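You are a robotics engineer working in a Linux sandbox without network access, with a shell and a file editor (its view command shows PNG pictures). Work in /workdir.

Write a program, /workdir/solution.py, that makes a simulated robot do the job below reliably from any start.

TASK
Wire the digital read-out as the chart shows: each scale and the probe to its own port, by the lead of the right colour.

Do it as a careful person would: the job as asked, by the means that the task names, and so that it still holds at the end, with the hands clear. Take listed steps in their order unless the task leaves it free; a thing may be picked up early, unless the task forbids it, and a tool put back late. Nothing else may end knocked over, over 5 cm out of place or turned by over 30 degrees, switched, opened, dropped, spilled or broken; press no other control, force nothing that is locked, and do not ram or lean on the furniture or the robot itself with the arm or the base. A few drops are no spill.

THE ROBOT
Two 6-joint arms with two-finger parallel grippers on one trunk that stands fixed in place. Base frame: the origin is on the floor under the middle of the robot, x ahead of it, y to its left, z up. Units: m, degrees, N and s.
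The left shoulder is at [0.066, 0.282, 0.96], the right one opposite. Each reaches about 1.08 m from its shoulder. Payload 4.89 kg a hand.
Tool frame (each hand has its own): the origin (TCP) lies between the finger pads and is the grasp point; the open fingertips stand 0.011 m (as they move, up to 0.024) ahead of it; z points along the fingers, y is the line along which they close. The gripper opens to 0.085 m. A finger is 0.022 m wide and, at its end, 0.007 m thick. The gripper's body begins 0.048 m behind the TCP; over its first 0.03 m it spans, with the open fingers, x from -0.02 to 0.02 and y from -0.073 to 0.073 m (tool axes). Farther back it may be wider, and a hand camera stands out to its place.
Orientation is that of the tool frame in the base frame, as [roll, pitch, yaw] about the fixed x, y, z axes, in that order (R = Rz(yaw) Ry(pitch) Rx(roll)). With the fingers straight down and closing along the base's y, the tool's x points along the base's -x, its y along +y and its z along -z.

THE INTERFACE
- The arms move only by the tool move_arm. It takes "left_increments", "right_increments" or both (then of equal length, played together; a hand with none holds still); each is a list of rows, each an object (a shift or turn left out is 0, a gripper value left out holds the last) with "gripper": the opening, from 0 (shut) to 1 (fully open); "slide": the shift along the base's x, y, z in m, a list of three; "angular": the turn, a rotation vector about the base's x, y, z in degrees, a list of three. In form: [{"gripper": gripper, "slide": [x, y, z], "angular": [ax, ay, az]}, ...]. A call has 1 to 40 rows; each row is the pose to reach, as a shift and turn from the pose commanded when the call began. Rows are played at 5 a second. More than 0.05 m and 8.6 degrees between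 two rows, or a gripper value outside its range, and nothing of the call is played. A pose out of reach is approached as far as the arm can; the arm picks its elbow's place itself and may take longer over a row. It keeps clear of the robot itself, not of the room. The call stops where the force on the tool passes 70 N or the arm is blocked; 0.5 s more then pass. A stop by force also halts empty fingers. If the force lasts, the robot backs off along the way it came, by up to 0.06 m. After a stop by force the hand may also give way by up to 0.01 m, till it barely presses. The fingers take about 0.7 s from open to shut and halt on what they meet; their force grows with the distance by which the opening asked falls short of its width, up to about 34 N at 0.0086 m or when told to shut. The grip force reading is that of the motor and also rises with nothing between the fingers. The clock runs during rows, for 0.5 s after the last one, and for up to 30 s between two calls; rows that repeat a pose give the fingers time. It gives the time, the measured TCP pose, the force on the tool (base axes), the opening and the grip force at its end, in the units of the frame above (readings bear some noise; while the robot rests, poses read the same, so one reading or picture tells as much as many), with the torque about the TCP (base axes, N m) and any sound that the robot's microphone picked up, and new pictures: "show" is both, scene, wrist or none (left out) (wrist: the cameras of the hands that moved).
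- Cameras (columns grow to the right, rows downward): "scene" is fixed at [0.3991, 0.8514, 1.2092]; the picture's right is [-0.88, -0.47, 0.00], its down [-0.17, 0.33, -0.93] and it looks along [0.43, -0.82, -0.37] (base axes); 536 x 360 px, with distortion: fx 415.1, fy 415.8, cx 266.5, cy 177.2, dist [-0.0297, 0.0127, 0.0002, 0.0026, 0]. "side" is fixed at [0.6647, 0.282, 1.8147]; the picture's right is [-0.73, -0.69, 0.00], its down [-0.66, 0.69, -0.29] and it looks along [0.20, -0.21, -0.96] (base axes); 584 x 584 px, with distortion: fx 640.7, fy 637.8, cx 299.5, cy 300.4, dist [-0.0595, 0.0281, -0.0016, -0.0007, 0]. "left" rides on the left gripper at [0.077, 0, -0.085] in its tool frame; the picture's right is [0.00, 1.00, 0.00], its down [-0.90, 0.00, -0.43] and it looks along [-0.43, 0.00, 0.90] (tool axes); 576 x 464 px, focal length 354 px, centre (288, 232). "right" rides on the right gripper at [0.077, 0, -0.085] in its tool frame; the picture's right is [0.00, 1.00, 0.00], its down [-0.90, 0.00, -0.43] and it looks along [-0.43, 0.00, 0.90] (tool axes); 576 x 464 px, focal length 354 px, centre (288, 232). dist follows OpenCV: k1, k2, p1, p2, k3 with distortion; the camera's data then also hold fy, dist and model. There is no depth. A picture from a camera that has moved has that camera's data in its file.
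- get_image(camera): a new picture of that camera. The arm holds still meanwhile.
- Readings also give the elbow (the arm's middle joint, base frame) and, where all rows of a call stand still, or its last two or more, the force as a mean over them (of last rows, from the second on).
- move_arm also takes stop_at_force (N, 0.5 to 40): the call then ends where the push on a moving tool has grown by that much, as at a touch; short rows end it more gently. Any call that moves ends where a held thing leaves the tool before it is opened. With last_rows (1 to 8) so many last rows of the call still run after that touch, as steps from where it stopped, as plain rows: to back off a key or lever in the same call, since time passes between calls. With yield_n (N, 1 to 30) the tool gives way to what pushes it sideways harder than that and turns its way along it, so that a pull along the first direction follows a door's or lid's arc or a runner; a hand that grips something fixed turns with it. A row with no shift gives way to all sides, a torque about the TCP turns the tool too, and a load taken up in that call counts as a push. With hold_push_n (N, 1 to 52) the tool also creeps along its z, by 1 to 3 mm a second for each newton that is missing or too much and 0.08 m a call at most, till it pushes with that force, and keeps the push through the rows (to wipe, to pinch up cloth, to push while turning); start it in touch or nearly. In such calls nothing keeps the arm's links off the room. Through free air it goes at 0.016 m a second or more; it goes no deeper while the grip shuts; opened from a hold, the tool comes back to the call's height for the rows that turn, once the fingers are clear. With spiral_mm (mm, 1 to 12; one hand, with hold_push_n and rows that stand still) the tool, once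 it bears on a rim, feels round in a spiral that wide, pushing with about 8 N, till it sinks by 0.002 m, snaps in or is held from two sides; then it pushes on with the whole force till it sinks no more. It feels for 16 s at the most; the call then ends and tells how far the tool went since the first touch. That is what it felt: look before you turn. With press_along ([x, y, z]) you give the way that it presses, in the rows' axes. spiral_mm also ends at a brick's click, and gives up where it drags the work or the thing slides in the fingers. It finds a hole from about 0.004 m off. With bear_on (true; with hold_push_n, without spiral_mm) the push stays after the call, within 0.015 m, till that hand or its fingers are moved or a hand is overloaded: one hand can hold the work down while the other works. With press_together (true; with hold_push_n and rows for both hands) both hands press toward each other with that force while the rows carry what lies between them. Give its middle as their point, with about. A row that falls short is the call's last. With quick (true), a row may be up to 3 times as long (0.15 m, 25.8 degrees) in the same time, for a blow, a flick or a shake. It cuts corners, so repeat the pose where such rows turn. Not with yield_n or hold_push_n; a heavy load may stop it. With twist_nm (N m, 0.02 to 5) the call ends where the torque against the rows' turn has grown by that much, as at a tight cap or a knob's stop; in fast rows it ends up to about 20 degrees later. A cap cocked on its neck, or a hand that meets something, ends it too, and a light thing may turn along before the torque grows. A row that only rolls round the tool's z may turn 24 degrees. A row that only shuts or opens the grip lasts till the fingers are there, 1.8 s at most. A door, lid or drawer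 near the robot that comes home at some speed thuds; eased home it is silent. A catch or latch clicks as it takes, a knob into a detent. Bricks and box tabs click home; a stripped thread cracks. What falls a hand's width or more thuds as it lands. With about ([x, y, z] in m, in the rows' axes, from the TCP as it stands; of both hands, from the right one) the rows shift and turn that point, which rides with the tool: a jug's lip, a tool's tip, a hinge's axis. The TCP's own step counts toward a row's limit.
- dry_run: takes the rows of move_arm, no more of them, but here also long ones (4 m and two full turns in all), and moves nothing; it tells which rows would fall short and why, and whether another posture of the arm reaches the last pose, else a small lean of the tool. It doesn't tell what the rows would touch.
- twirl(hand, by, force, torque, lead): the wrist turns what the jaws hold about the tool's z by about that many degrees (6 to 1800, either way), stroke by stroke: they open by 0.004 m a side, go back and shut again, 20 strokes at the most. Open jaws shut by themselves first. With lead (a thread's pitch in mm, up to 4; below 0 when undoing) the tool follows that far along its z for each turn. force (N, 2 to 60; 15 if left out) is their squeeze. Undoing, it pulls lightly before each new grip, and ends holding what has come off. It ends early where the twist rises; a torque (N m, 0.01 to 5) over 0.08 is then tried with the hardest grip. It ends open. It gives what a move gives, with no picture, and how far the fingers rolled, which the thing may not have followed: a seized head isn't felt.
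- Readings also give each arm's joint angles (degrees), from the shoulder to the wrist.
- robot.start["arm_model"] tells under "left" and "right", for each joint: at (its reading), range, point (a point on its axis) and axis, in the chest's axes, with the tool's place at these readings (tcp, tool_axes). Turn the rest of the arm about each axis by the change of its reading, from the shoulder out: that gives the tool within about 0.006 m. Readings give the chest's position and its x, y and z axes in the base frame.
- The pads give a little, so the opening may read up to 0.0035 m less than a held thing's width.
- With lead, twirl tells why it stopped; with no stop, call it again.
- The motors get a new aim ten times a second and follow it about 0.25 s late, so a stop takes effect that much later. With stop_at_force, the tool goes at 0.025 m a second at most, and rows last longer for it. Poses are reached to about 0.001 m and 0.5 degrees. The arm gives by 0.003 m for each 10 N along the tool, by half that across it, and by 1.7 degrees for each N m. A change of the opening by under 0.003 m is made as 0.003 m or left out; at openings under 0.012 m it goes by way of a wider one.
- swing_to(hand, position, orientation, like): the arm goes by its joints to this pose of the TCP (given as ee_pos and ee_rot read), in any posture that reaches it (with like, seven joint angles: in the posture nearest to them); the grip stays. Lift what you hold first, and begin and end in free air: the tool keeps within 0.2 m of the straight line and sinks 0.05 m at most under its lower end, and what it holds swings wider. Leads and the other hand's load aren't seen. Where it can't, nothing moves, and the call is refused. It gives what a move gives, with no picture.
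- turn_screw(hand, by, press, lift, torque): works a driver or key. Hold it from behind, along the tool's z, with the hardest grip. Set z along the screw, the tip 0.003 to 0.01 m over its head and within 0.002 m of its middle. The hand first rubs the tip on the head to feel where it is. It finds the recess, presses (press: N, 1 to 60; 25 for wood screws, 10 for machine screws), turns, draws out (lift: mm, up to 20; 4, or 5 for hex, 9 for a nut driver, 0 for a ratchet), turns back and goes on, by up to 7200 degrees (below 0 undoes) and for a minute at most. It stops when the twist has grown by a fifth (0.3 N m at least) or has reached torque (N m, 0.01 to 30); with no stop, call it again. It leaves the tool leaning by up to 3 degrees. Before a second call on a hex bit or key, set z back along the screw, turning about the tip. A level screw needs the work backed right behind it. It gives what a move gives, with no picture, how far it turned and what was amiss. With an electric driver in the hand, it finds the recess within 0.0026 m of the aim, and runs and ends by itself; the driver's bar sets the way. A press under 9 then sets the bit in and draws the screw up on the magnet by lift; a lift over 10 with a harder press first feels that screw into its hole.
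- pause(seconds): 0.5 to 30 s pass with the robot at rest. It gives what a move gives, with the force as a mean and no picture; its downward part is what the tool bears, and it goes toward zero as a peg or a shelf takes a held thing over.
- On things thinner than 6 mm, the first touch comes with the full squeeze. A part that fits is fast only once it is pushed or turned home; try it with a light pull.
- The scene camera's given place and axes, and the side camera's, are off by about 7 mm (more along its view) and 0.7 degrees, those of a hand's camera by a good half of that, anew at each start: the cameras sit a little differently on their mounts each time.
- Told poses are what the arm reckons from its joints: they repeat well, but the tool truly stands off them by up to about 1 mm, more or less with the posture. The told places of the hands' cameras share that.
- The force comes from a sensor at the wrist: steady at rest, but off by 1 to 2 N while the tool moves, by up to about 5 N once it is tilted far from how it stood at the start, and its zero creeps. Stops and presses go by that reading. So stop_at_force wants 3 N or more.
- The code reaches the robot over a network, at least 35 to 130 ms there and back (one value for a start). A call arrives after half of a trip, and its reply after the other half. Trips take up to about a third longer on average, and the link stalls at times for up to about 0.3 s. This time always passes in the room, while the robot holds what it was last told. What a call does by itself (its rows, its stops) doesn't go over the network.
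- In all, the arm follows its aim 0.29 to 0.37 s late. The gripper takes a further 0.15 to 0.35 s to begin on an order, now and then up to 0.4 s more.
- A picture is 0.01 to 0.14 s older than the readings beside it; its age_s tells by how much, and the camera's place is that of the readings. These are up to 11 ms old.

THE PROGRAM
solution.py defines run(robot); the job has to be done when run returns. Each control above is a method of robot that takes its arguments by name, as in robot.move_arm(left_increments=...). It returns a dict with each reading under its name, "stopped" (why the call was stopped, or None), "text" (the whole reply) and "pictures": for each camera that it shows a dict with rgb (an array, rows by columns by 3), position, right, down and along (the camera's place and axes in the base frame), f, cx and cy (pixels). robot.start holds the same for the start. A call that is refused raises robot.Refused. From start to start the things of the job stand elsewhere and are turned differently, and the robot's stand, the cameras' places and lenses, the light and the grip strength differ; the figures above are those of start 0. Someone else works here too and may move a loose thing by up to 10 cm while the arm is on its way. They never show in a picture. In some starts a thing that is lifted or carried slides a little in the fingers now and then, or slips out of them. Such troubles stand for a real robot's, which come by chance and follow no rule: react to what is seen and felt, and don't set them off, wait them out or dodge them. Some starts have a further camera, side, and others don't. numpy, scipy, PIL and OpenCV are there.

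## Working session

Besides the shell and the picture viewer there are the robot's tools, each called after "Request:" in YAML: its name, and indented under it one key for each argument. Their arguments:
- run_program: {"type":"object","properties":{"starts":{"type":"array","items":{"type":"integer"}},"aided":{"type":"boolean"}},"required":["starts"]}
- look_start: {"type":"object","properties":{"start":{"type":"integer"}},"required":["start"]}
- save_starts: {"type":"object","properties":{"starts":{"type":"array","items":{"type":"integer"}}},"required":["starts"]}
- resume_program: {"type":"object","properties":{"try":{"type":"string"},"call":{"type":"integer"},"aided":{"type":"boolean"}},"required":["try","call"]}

Start 0 reads:
t: 0.0
left_ee_pos: [0.5188, 0.3066, 1.0732]
left_ee_rot: [180.0, 0.0, -180.0]
left_force: [0.0, 0.0, 0.0]
left_ft_torque: [0.0, 0.0, 0.0]
left_width: 0.0851
left_grasp_force: 0.0
left_joint angles: [-2.6, -4.4, 0.0, 104.5, 100.1, 90.0, -2.6]
left_elbow: [0.028, 0.4121, 1.384]
right_ee_pos: [0.5622, -0.2285, 1.1175]
right_ee_rot: [180.0, -0.1, 180.0]
right_force: [0.0, 0.0, 0.0]
right_ft_torque: [0.0, 0.0, 0.0]
right_width: 0.0851
right_grasp_force: 0.1
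right_joint angles: [6.4, 4.0, 0.0, 89.5, 93.5, 90.0, 6.5]
right_elbow: [0.089, -0.4101, 1.3839]
chest position: [-0.0002, 0.0, 0.9601]
chest axes: [[1.0, 0.0, 0.0], [0.0, 1.0, 0.0], [0.0, 0.0, 1.0]]
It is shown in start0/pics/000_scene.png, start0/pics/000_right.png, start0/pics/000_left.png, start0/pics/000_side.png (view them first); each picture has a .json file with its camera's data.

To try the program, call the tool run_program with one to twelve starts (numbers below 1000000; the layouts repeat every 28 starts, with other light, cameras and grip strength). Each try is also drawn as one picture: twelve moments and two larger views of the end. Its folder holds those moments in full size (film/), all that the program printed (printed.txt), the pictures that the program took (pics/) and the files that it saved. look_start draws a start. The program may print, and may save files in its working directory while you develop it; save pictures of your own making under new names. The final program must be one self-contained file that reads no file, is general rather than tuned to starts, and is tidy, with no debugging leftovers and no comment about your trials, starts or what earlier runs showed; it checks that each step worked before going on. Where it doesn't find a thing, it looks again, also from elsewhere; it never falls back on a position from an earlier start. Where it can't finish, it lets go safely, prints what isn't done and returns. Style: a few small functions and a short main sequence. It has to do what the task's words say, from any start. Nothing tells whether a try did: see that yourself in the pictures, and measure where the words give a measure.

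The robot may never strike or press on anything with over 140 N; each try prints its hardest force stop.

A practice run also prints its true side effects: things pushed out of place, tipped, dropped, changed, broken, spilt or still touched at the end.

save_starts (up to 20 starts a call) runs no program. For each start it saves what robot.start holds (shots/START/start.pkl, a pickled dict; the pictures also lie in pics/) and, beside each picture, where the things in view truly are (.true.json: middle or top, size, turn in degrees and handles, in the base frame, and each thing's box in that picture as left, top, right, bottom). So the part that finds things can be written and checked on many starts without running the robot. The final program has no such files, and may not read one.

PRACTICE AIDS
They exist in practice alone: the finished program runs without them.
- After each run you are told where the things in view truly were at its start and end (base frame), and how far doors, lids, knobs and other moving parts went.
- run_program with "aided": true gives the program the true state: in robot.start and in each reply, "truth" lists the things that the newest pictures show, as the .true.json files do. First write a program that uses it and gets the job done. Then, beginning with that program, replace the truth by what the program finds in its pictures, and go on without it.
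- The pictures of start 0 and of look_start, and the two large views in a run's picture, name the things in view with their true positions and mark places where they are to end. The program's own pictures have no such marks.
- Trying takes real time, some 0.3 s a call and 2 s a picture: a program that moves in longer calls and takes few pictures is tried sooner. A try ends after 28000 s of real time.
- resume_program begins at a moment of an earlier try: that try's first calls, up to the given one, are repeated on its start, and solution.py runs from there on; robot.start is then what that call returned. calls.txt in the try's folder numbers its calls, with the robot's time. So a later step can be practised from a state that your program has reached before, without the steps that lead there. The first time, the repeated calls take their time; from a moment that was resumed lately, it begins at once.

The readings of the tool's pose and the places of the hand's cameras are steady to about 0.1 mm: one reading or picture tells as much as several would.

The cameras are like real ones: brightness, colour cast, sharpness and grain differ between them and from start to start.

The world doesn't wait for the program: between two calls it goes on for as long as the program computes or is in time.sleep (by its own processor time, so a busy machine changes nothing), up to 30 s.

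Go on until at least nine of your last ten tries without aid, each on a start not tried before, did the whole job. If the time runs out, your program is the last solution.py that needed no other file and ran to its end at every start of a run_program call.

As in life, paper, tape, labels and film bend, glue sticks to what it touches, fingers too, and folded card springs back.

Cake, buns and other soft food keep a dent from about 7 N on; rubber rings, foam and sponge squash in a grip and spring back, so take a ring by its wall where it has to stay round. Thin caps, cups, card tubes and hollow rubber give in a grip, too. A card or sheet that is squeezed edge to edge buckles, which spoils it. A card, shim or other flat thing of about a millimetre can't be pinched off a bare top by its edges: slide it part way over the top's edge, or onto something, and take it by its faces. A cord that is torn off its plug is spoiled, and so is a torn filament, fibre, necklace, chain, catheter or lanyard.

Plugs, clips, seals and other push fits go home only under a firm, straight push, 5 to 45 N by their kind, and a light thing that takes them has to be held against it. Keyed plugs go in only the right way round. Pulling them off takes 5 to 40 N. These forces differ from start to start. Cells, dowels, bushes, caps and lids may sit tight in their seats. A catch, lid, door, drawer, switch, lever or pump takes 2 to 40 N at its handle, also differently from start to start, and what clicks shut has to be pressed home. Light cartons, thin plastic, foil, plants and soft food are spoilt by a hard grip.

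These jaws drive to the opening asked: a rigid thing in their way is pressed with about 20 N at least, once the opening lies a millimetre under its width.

```bash
cd /workdir; ls -laR . | head -50; for f in start0/pics/*.json; do echo $f; cat $f; echo; done; nproc; free -g; python3 -c "import cv2, scipy, numpy; print(cv2.__version__, scipy.__version__, numpy.__version__)"; pip list 2>/dev/null
```

```text
.:
total 16
drwxr-xr-x  4 agent agent 4096 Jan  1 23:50 .
drwxr-xr-x 22 root  root  4096 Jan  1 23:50 ..
drwxr-xr-x  2 agent agent 4096 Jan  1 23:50 pics
drwxr-xr-x  3 agent agent 4096 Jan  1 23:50 start0

./pics:
total 8
drwxr-xr-x 2 agent agent 4096 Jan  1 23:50 .
drwxr-xr-x 4 agent agent 4096 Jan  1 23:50 ..

./start0:
total 12
drwxr-xr-x 3 agent agent 4096 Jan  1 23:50 .
drwxr-xr-x 4 agent agent 4096 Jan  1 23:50 ..
drwxr-xr-x 2 agent agent 4096 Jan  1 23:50 pics

./start0/pics:
total 1620
drwxr-xr-x 2 agent agent   4096 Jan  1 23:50 .
drwxr-xr-x 3 agent agent   4096 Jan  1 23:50 ..
-rw-r--r-- 1 agent agent    194 Jan  1  1970 000_left.json
-rw-r--r-- 1 agent agent 312698 Jan  1  1970 000_left.png
-rw-r--r-- 1 agent agent    198 Jan  1  1970 000_right.json
-rw-r--r-- 1 agent agent 397516 Jan  1  1970 000_right.png
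-rw-r--r-- 1 agent agent    275 Jan  1  1970 000_scene.json
-rw-r--r-- 1 agent agent 319449 Jan  1  1970 000_scene.png
-rw-r--r-- 1 agent agent    277 Jan  1  1970 000_side.json
-rw-r--r-- 1 agent agent 594738 Jan  1  1970 000_side.png
start0/pics/000_left.json
{"position": [0.4427, 0.3077, 1.158], "right": [-0.001, 1.0, -0.0002], "down": [0.9027, 0.0011, 0.4303], "along": [0.4303, 0.0002, -0.9027], "f": 353.6, "cx": 288.0, "cy": 232.0, "age_s": 0.033}
start0/pics/000_right.json
{"position": [0.4868, -0.2273, 1.2022], "right": [-0.0007, 1.0, -0.0004], "down": [0.9031, 0.0008, 0.4295], "along": [0.4295, -0.0001, -0.9031], "f": 353.6, "cx": 288.0, "cy": 232.0, "age_s": 0.046}
start0/pics/000_scene.json
{"position": [0.3991, 0.8514, 1.2092], "right": [-0.8846, -0.4664, 0.0], "down": [-0.1723, 0.3267, -0.9293], "along": [0.4334, -0.822, -0.3694], "f": 415.1, "cx": 266.5, "cy": 177.2, "fy": 415.8, "dist": [-0.0297, 0.0127, 0.0002, 0.0026, 0], "model": "radial", "age_s": 0.04}
start0/pics/000_side.json
{"position": [0.6647, 0.282, 1.8147], "right": [-0.7258, -0.6879, 0.0], "down": [-0.6581, 0.6944, -0.2911], "along": [0.2002, -0.2113, -0.9567], "f": 640.7, "cx": 299.5, "cy": 300.4, "fy": 637.8, "dist": [-0.0595, 0.0281, -0.0016, -0.0007, 0], "model": "radial", "age_s": 0.04}
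2
               total        used        free      shared  buff/cache   available
Mem:               3           0           3           0           0           3
Swap:              0           0           0
4.12.0 1.16.1 2.3.5
```

View /workdir/start0/pics/000_scene.png

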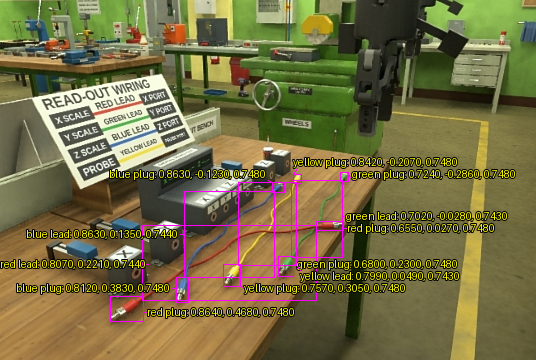

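View /workdir/start0/pics/000_right.png

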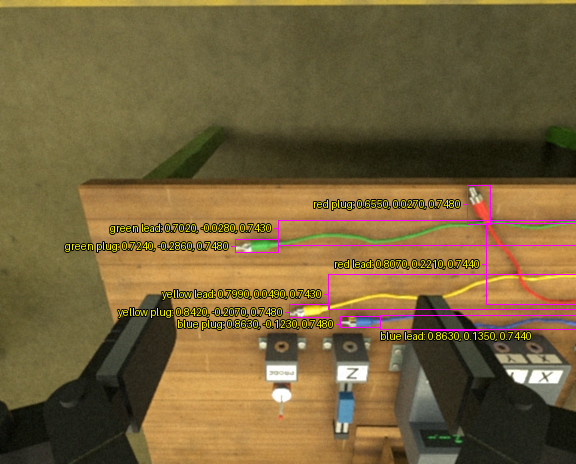

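View /workdir/start0/pics/000_left.png

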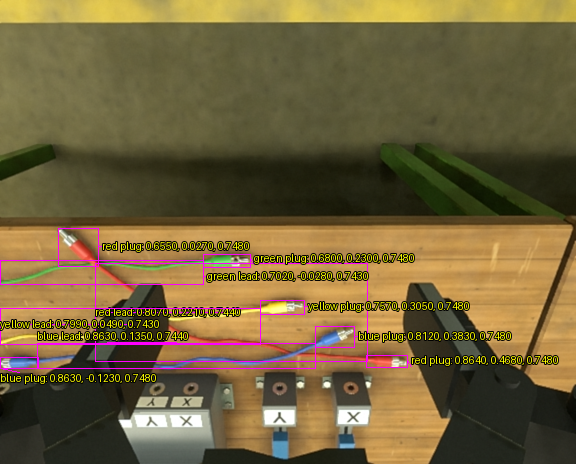

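View /workdir/start0/pics/000_side.png

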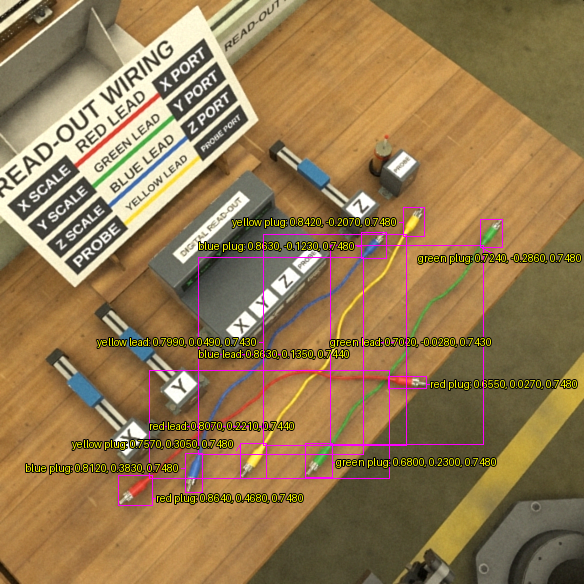

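Request:
save_starts:
  starts: [0,1,2,3,4,5,6,7,8,9,10,11,12,13]

```text
shots/0: start.pkl, pics/000_scene.true.json, pics/000_right.true.json, pics/000_left.true.json, pics/000_side.true.json
shots/1: start.pkl, pics/000_scene.true.json, pics/000_right.true.json, pics/000_left.true.json, pics/000_side.true.json
shots/2: start.pkl, pics/000_scene.true.json, pics/000_right.true.json, pics/000_left.true.json, pics/000_side.true.json
shots/3: start.pkl, pics/000_scene.true.json, pics/000_right.true.json, pics/000_left.true.json, pics/000_side.true.json
shots/4: start.pkl, pics/000_scene.true.json, pics/000_right.true.json, pics/000_left.true.json, pics/000_side.true.json
shots/5: start.pkl, pics/000_scene.true.json, pics/000_right.true.json, pics/000_left.true.json, pics/000_side.true.json
shots/6: start.pkl, pics/000_scene.true.json, pics/000_right.true.json, pics/000_left.true.json, pics/000_side.true.json
shots/7: start.pkl, pics/000_scene.true.json, pics/000_right.true.json, pics/000_left.true.json, pics/000_side.true.json
shots/8: start.pkl, pics/000_scene.true.json, pics/000_right.true.json, pics/000_left.true.json, pics/000_side.true.json
shots/9: start.pkl, pics/000_scene.true.json, pics/000_right.true.json, pics/000_left.true.json, pics/000_side.true.json
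shots/10: start.pkl, pics/000_scene.true.json, pics/000_right.true.json, pics/000_left.true.json, pics/000_side.true.json
shots/11: start.pkl, pics/000_scene.true.json, pics/000_right.true.json, pics/000_left.true.json, pics/000_side.true.json
shots/12: start.pkl, pics/000_scene.true.json, pics/000_right.true.json, pics/000_left.true.json, pics/000_side.true.json
shots/13: start.pkl, pics/000_scene.true.json, pics/000_right.true.json, pics/000_left.true.json, pics/000_side.true.json
```

```bash
cd /workdir; ls shots/0 shots/0/pics; cat shots/0/pics/000_side.true.json; python3 -c "
import pickle
s=pickle.load(open('shots/0/start.pkl','rb'))
for k,v in s.items():
    if k=='pictures':
        for c,p in v.items(): print(c,{a:(b if a!='rgb' else b.shape) for a,b in p.items()})
    else: print(k,':',v)
"
```

```text
shots/0:
pics
start.pkl

shots/0/pics:
000_left.json
000_left.png
000_left.true.json
000_right.json
000_right.png
000_right.true.json
000_scene.json
000_scene.png
000_scene.true.json
000_side.json
000_side.png
000_side.true.json
{"time_s": 0.0, "things": [{"name": "red lead", "centre": [0.807, 0.221, 0.744], "corners": [[0.861, 0.433, 0.748], [0.684, 0.046, 0.748], [0.684, 0.046, 0.748], [0.861, 0.433, 0.748]], "top_z": 0.748, "box": [149, 370, 389, 478]}, {"name": "red plug", "centre": [0.864, 0.468, 0.748], "size": [0.016, 0.016, 0.052], "yaw": -5.0, "tilt": 90, "foot_top_z": [0.739, 0.757], "box": [118, 475, 152, 505]}, {"name": "red plug", "centre": [0.655, 0.027, 0.748], "size": [0.016, 0.016, 0.052], "yaw": 127.0, "tilt": 89, "foot_top_z": [0.738, 0.758], "box": [388, 376, 426, 388]}, {"name": "green lead", "centre": [0.702, -0.028, 0.743], "corners": [[0.683, 0.195, 0.748], [0.683, 0.195, 0.748], [0.721, -0.251, 0.748], [0.721, -0.251, 0.748]], "top_z":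 0.748, "box": [330, 245, 483, 444]}, {"name": "green plug", "centre": [0.68, 0.23, 0.748], "size": [0.016, 0.016, 0.052], "yaw": 8.0, "tilt": 90, "foot_top_z": [0.74, 0.756], "box": [305, 443, 332, 477]}, {"name": "green plug", "centre": [0.724, -0.286, 0.748], "size": [0.016, 0.016, 0.052], "yaw": -176.0, "tilt": 90, "foot_top_z": [0.74, 0.756], "box": [480, 219, 502, 247]}, {"name": "blue lead", "centre": [0.863, 0.135, 0.744], "corners": [[0.828, 0.352, 0.749], [0.828, 0.352, 0.749], [0.862, -0.088, 0.748], [0.862, -0.088, 0.748]], "top_z": 0.749, "box": [198, 257, 363, 454]}, {"name": "blue plug", "centre": [0.812, 0.383, 0.748], "size": [0.016, 0.016, 0.052], "yaw": 21.0, "tilt": 88, "foot_top_z": [0.738, 0.759], "box": [185, 453, 202, 492]}, {"name": "blue plug", "centre": [0.863, -0.123, 0.748], "size": [0.016, 0.016, 0.052], "yaw": -178.0, "tilt": 90, "foot_top_z": [0.739, 0.757], "box": [361, 232, 386, 258]}, {"name": "yellow lead", "centre": [0.799, 0.049, 0.743], "corners": [[0.763, 0.27, 0.748], [0.763, 0.27, 0.748], [0.836, -0.172, 0.748], [0.836, -0.172, 0.748]], "top_z": 0.748, "box": [263, 234, 406, 445]}, {"name": "yellow plug", "centre": [0.757, 0.305, 0.748], "size": [0.016, 0.016, 0.052], "yaw": -171.0, "tilt": 90, "foot_top_z": [0.74, 0.756], "box": [240, 443, 266, 478]}, {"name": "yellow plug", "centre": [0.842, -0.207, 0.748], "size": [0.016, 0.016, 0.052], "yaw": 10.0, "tilt": 90, "foot_top_z": [0.74, 0.756], "box": [403, 207, 424, 236]}]}stopped : None
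text : t: 0.0
left_ee_pos: [0.5188, 0.3066, 1.0732]
left_ee_rot: [180.0, 0.0, -180.0]
left_force: [0.0, 0.0, 0.0]
left_ft_torque: [0.0, 0.0, 0.0]
left_width: 0.0851
left_grasp_force: 0.0
left_joint angles: [-2.6, -4.4, 0.0, 104.5, 100.1, 90.0, -2.6]
left_elbow: [0.028, 0.4121, 1.384]
right_ee_pos: [0.5622, -0.2285, 1.1175]
right_ee_rot: [180.0, -0.1, 180.0]
right_force: [0.0, 0.0, 0.0]
right_ft_torque: [0.0, 0.0, 0.0]
right_width: 0.0851
right_grasp_force: 0.1
right_joint angles: [6.4, 4.0, 0.0, 89.5, 93.5, 90.0, 6.5]
right_elbow: [0.089, -0.4101, 1.3839]
chest position: [-0.0002, 0.0, 0.9601]
chest axes: [[1.0, 0.0, 0.0], [0.0, 1.0, 0.0], [0.0, 0.0, 1.0]]
t : 0.0
left_ee_pos : [0.5188, 0.3066, 1.0732]
left_ee_rot : [180.0, 0.0, -180.0]
left_force : [0.0, 0.0, 0.0]
left_ft_torque : [0.0, 0.0, 0.0]
left_width : 0.0851
left_grasp_force : 0.0
left_joint angles : [-2.6, -4.4, 0.0, 104.5, 100.1, 90.0, -2.6]
left_elbow : [0.028, 0.4121, 1.384]
right_ee_pos : [0.5622, -0.2285, 1.1175]
right_ee_rot : [180.0, -0.1, 180.0]
right_force : [0.0, 0.0, 0.0]
right_ft_torque : [0.0, 0.0, 0.0]
right_width : 0.0851
right_grasp_force : 0.1
right_joint angles : [6.4, 4.0, 0.0, 89.5, 93.5, 90.0, 6.5]
right_elbow : [0.089, -0.4101, 1.3839]
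chest position : [-0.0002, 0.0, 0.9601]
chest axes : [[1.0, 0.0, 0.0], [0.0, 1.0, 0.0], [0.0, 0.0, 1.0]]
scene {'position': array([0.3991, 0.8514, 1.2092]), 'right': array([-0.8846, -0.4664,  0.    ]), 'down': array([-0.1723,  0.3267, -0.9293]), 'along': array([ 0.4334, -0.822 , -0.3694]), 'f': 415.1, 'cx': 266.5, 'cy': 177.2, 'fy': 415.8, 'dist': array([-0.0297,  0.0127,  0.0002,  0.0026,  0.    ]), 'model': 'radial', 'age_s': 0.04, 'rgb': (360, 536, 3)}
right {'position': array([ 0.4868, -0.2273,  1.2022]), 'right': array([-7.e-04,  1.e+00, -4.e-04]), 'down': array([9.031e-01, 8.000e-04, 4.295e-01]), 'along': array([ 4.295e-01, -1.000e-04, -9.031e-01]), 'f': 353.6, 'cx': 288.0, 'cy': 232.0, 'age_s': 0.046, 'rgb': (464, 576, 3)}
left {'position': array([0.4427, 0.3077, 1.158 ]), 'right': array([-1.e-03,  1.e+00, -2.e-04]), 'down': array([0.9027, 0.0011, 0.4303]), 'along': array([ 4.303e-01,  2.000e-04, -9.027e-01]), 'f': 353.6, 'cx': 288.0, 'cy': 232.0, 'age_s': 0.033, 'rgb': (464, 576, 3)}
side {'position': array([0.6647, 0.282 , 1.8147]), 'right': array([-0.7258, -0.6879,  0.    ]), 'down': array([-0.6581,  0.6944, -0.2911]), 'along': array([ 0.2002, -0.2113, -0.9567]), 'f': 640.7, 'cx': 299.5, 'cy': 300.4, 'fy': 637.8, 'dist': array([-0.0595,  0.0281, -0.0016, -0.0007,  0.    ]), 'model': 'radial', 'age_s': 0.04, 'rgb': (584, 584, 3)}
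arm_model : {'left': {'at': [-2.61, -4.42, 0.0, 104.5, 100.07, 90.01, -2.61], 'range': [[-170.0, 170.0], [-95.0, 112.0], [0.0, 0.0], [2.0, 164.0], [-66.0, 273.0], [-170.0, 170.0], [-175.0, 175.0]], 'point': [[0.06, 0.42, 0.0], [0.0663, 0.2821, 0.0], [0.0663, 0.2821, 0.0], [0.0276, 0.4115, 0.4237], [0.4131, 0.4291, 0.3552], [0.4189, 0.3022, 0.3552], [0.5188, 0.3068, 0.2552]], 'axis': [[0.0, 0.0, -1.0], [-0.0456, 0.999, 0.0], [0.0, 0.0, 0.0], [-0.0456, 0.999, 0.0], [0.0456, -0.999, 0.0], [0.999, 0.0456, 0.0], [0.0, -0.0001, 1.0]], 'slides': [False, False, False, False, False, False, False], 'tcp': [0.5188, 0.3068, 0.1131], 'tool_axes': [[-1.0, -0.0001, 0.0], [-0.0001, 1.0, 0.0001], [0.0, 0.0001, -1.0]]}, 'right': {'at': [6.44, 4.01, 0.0, 89.55, 93.5, 90.01, 6.45], 'range': [[-170.0, 170.0], [-95.0, 112.0], [0.0, 0.0], [2.0, 164.0], [-66.0, 273.0], [-170.0, 170.0], [-175.0, 175.0]], 'point': [[0.06, -0.42, 0.0], [0.0445, -0.2829, 0.0], [0.0445, -0.2829, 0.0], [0.0888, -0.4097, 0.424], [0.4775, -0.3658, 0.3996], [0.4633, -0.2396, 0.3996], [0.5626, -0.2284, 0.2995]], 'axis': [[0.0, 0.0, 1.0], [-0.1122, 0.9937, 0.0], [0.0, 0.0, 0.0], [-0.1122, 0.9937, 0.0], [0.1122, -0.9937, 0.0], [-0.9937, -0.1122, 0.001], [-0.001, -0.0003, -1.0]], 'slides': [False, False, False, False, False, False, False], 'tcp': [0.5624, -0.2285, 0.1575], 'tool_axes': [[-1.0, 0.0002, 0.001], [0.0002, 1.0, -0.0003], [-0.001, -0.0003, -1.0]]}}
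```

Request:
save_starts:
  starts: [14,15,16,17,18,19,20,21,22,23,24,25,26,27]

```text
shots/14: start.pkl, pics/000_scene.true.json, pics/000_right.true.json, pics/000_left.true.json, pics/000_side.true.json
shots/15: start.pkl, pics/000_scene.true.json, pics/000_right.true.json, pics/000_left.true.json, pics/000_side.true.json
shots/16: start.pkl, pics/000_scene.true.json, pics/000_right.true.json, pics/000_left.true.json, pics/000_side.true.json
shots/17: start.pkl, pics/000_scene.true.json, pics/000_right.true.json, pics/000_left.true.json, pics/000_side.true.json
shots/18: start.pkl, pics/000_scene.true.json, pics/000_right.true.json, pics/000_left.true.json, pics/000_side.true.json
shots/19: start.pkl, pics/000_scene.true.json, pics/000_right.true.json, pics/000_left.true.json, pics/000_side.true.json
shots/20: start.pkl, pics/000_scene.true.json, pics/000_right.true.json, pics/000_left.true.json, pics/000_side.true.json
shots/21: start.pkl, pics/000_scene.true.json, pics/000_right.true.json, pics/000_left.true.json, pics/000_side.true.json
shots/22: start.pkl, pics/000_scene.true.json, pics/000_right.true.json, pics/000_left.true.json, pics/000_side.true.json
shots/23: start.pkl, pics/000_scene.true.json, pics/000_right.true.json, pics/000_left.true.json, pics/000_side.true.json
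shots/24: start.pkl, pics/000_scene.true.json, pics/000_right.true.json, pics/000_left.true.json, pics/000_side.true.json
shots/25: start.pkl, pics/000_scene.true.json, pics/000_right.true.json, pics/000_left.true.json, pics/000_side.true.json
shots/26: start.pkl, pics/000_scene.true.json, pics/000_right.true.json, pics/000_left.true.json, pics/000_side.true.json
shots/27: start.pkl, pics/000_scene.true.json, pics/000_right.true.json, pics/000_left.true.json, pics/000_side.true.json
```

```bash
cd /workdir; mkdir -p tmp; cat > tmp/mont.py <<'E'
import pickle, numpy as np, cv2, sys
def load(i): return pickle.load(open(f'/workdir/shots/{i}/start.pkl','rb'))
for g in range(0,28,6):
    ims=[]
    for i in range(g,min(28,g+6)):
        s=load(i)
        p=s['pictures']
        print(i, list(p), s['chest position'], s['left_ee_pos'], s['right_ee_pos'], p['scene']['position'], p['side']['position'] if 'side' in p else None, p['scene']['rgb'].shape, p['left']['rgb'].shape,p['left']['f'])
        im=p['side']['rgb'] if 'side' in p else p['scene']['rgb']
        c=np.zeros((640,640,3),np.uint8); h,w=im.shape[:2]; c[:min(h,640),:min(w,640)]=im[:640,:640]
        cv2.putText(c,str(i),(5,30),0,1,(255,0,255),2)
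        ims.append(c)
    while len(ims)<6: ims.append(np.zeros((640,640,3),np.uint8))
    m=np.vstack([np.hstack(ims[:3]),np.hstack(ims[3:])])
    cv2.imwrite(f'/workdir/tmp/m{g}.png',m[...,::-1])
E
python3 tmp/mont.py
```

```text
0 ['scene', 'right', 'left', 'side'] [-0.0002, 0.0, 0.9601] [0.5188, 0.3066, 1.0732] [0.5622, -0.2285, 1.1175] [0.3991 0.8514 1.2092] [0.6647 0.282  1.8147] (360, 536, 3) (464, 576, 3) 353.6
1 ['scene', 'right', 'left', 'side'] [-0.0, 0.0001, 0.96] [0.624, 0.2135, 1.0892] [0.6286, -0.3582, 1.1306] [0.3541 0.6714 1.2556] [ 0.4946 -0.0633  1.7777] (360, 536, 3) (464, 576, 3) 353.6
2 ['scene', 'right', 'left', 'side'] [-0.0, 0.0001, 0.9599] [0.5964, 0.2205, 1.0493] [0.6548, -0.2244, 1.057] [ 0.2339 -0.7221  1.1361] [0.6155 0.2786 1.7484] (360, 536, 3) (464, 576, 3) 353.6
3 ['scene', 'right', 'left', 'side'] [0.0001, 0.0001, 0.9599] [0.5291, 0.1856, 1.1023] [0.6406, -0.3603, 1.0524] [0.2701 0.7513 1.0957] [ 0.6103 -0.1883  1.82  ] (360, 536, 3) (464, 576, 3) 353.6
4 ['scene', 'right', 'left', 'side'] [-0.0001, -0.0002, 0.9601] [0.5855, 0.2086, 1.0555] [0.4915, -0.3705, 1.1086] [0.2986 0.6092 1.1085] [0.6871 0.0058 1.8172] (360, 536, 3) (464, 576, 3) 353.6
5 ['scene', 'right', 'left', 'side'] [0.0002, 0.0, 0.96] [0.5103, 0.2322, 1.1172] [0.5296, -0.1833, 1.1404] [0.1624 0.598  1.0809] [0.5983 0.042  1.8184] (360, 536, 3) (464, 576, 3) 353.6
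6 ['scene', 'right', 'left', 'side'] [0.0001, -0.0002, 0.96] [0.5399, 0.1505, 1.0742] [0.575, -0.2164, 1.1436] [0.2496 0.6314 1.1557] [0.5624 0.1954 1.7751] (360, 536, 3) (464, 576, 3) 353.6
7 ['scene', 'right', 'left', 'side'] [0.0, -0.0001, 0.9599] [0.5353, 0.166, 1.0784] [0.5625, -0.2413, 1.1229] [0.1318 0.5991 1.1459] [0.4814 0.2024 2.1252] (360, 536, 3) (464, 576, 3) 353.6
8 ['scene', 'right', 'left', 'side'] [-0.0, 0.0001, 0.96] [0.5147, 0.2202, 1.1008] [0.5343, -0.3002, 1.0397] [0.2987 0.7087 1.0914] [0.4721 0.1861 1.7455] (360, 536, 3) (464, 576, 3) 353.6
9 ['scene', 'right', 'left', 'side'] [-0.0, -0.0002, 0.9602] [0.6276, 0.2943, 1.1119] [0.5173, -0.2172, 1.1375] [ 0.2356 -0.7375  1.1022] [0.6715 0.1355 1.7924] (360, 536, 3) (464, 576, 3) 353.6
10 ['scene', 'right', 'left', 'side'] [0.0, -0.0001, 0.9603] [0.557, 0.2805, 1.0466] [0.5408, -0.1455, 1.0608] [0.3835 0.7687 1.2281] [0.6288 0.0848 1.8072] (360, 536, 3) (464, 576, 3) 353.6
11 ['scene', 'right', 'left', 'side'] [-0.0, 0.0, 0.96] [0.658, 0.2837, 1.0805] [0.5199, -0.2084, 1.0823] [ 0.3052 -0.6046  1.1208] [ 0.628  -0.0539  1.7852] (360, 536, 3) (464, 576, 3) 353.6
12 ['scene', 'right', 'left', 'side'] [-0.0001, 0.0, 0.96] [0.6241, 0.1593, 1.0614] [0.4871, -0.2771, 1.1082] [0.2683 0.5389 1.1652] [ 0.6555 -0.1347  1.8076] (360, 536, 3) (464, 576, 3) 353.6
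13 ['scene', 'right', 'left', 'side'] [0.0001, -0.0001, 0.9602] [0.5362, 0.2636, 1.0946] [0.6008, -0.1966, 1.1279] [0.1315 0.6655 1.1005] [0.5184 0.0937 1.8012] (360, 536, 3) (464, 576, 3) 353.6
14 ['scene', 'right', 'left', 'side'] [-0.0, 0.0002, 0.9601] [0.6631, 0.2132, 1.0373] [0.65, -0.3035, 1.0924] [0.2647 0.7138 1.1247] [ 0.5863 -0.3109  1.7653] (360, 536, 3) (464, 576, 3) 353.6
15 ['scene', 'right', 'left', 'side'] [0.0, -0.0001, 0.9599] [0.5258, 0.1943, 1.1313] [0.5052, -0.2417, 1.0948] [0.418  0.6486 1.28  ] [ 0.6475 -0.025   1.8083] (360, 536, 3) (464, 576, 3) 353.6
16 ['scene', 'right', 'left', 'side'] [0.0001, 0.0, 0.9601] [0.5446, 0.2628, 1.1406] [0.6458, -0.2505, 1.0887] [0.4502 0.7995 1.2286] [0.604  0.1789 1.7847] (360, 536, 3) (464, 576, 3) 353.6
17 ['scene', 'right', 'left', 'side'] [0.0001, 0.0001, 0.9602] [0.5917, 0.2447, 1.0666] [0.516, -0.2177, 1.0436] [0.3246 0.678  1.2397] [ 0.5565 -0.092   1.7998] (360, 536, 3) (464, 576, 3) 353.6
18 ['scene', 'right', 'left', 'side'] [-0.0001, -0.0001, 0.96] [0.6572, 0.4394, 1.0472] [0.5476, -0.12, 1.1437] [ 0.2321 -0.9636  1.3532] [0.4529 0.1033 1.7677] (360, 536, 3) (464, 576, 3) 353.6
19 ['scene', 'right', 'left', 'side'] [-0.0001, -0.0002, 0.9601] [0.549, 0.1131, 1.1375] [0.6199, -0.3548, 1.0738] [0.189  0.4991 1.1306] [0.5682 0.0092 1.7792] (360, 536, 3) (464, 576, 3) 353.6
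20 ['scene', 'right', 'left', 'side'] [0.0001, -0.0002, 0.9598] [0.535, 0.1668, 1.0758] [0.5886, -0.3125, 1.1261] [ 0.2142 -0.6538  1.2265] [ 0.6051 -0.0597  1.7912] (360, 536, 3) (464, 576, 3) 353.6
21 ['scene', 'right', 'left', 'side'] [0.0001, -0.0002, 0.96] [0.5765, 0.2216, 1.0809] [0.5168, -0.2152, 1.1184] [0.3248 0.699  1.213 ] [ 0.6625 -0.1616  1.8106] (360, 536, 3) (464, 576, 3) 353.6
22 ['scene', 'right', 'left', 'side'] [-0.0001, 0.0002, 0.96] [0.6748, 0.2832, 1.0729] [0.6294, -0.3463, 1.1088] [ 0.1701 -0.6407  1.2355] [0.6063 0.0638 1.7939] (360, 536, 3) (464, 576, 3) 353.6
23 ['scene', 'right', 'left', 'side'] [-0.0001, -0.0, 0.9602] [0.5441, 0.3281, 1.1248] [0.6234, -0.2126, 1.0692] [0.5525 0.9407 1.1086] [0.6215 0.1838 1.8231] (360, 536, 3) (464, 576, 3) 353.6
24 ['scene', 'right', 'left', 'side'] [0.0, -0.0, 0.96] [0.6219, 0.2094, 1.0398] [0.6237, -0.3298, 1.1076] [0.0256 0.8425 1.3254] [0.6459 0.0231 1.7988] (360, 536, 3) (464, 576, 3) 353.6
25 ['scene', 'right', 'left', 'side'] [-0.0002, 0.0, 0.9603] [0.5392, 0.1547, 1.0353] [0.5175, -0.2161, 1.0467] [0.3518 0.6758 1.1629] [0.4953 0.0096 1.7628] (360, 536, 3) (464, 576, 3) 353.6
26 ['scene', 'right', 'left', 'side'] [0.0, -0.0001, 0.96] [0.5106, 0.2313, 1.1219] [0.523, -0.2008, 1.1251] [0.4902 0.8028 1.1005] [ 0.6476 -0.0366  1.8115] (360, 536, 3) (464, 576, 3) 353.6
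27 ['scene', 'right', 'left', 'side'] [-0.0, -0.0001, 0.9599] [0.5401, 0.1519, 1.0718] [0.5191, -0.2107, 1.1314] [ 0.1094 -0.5822  1.1157] [0.5029 0.1733 1.7581] (360, 536, 3) (464, 576, 3) 353.6
```

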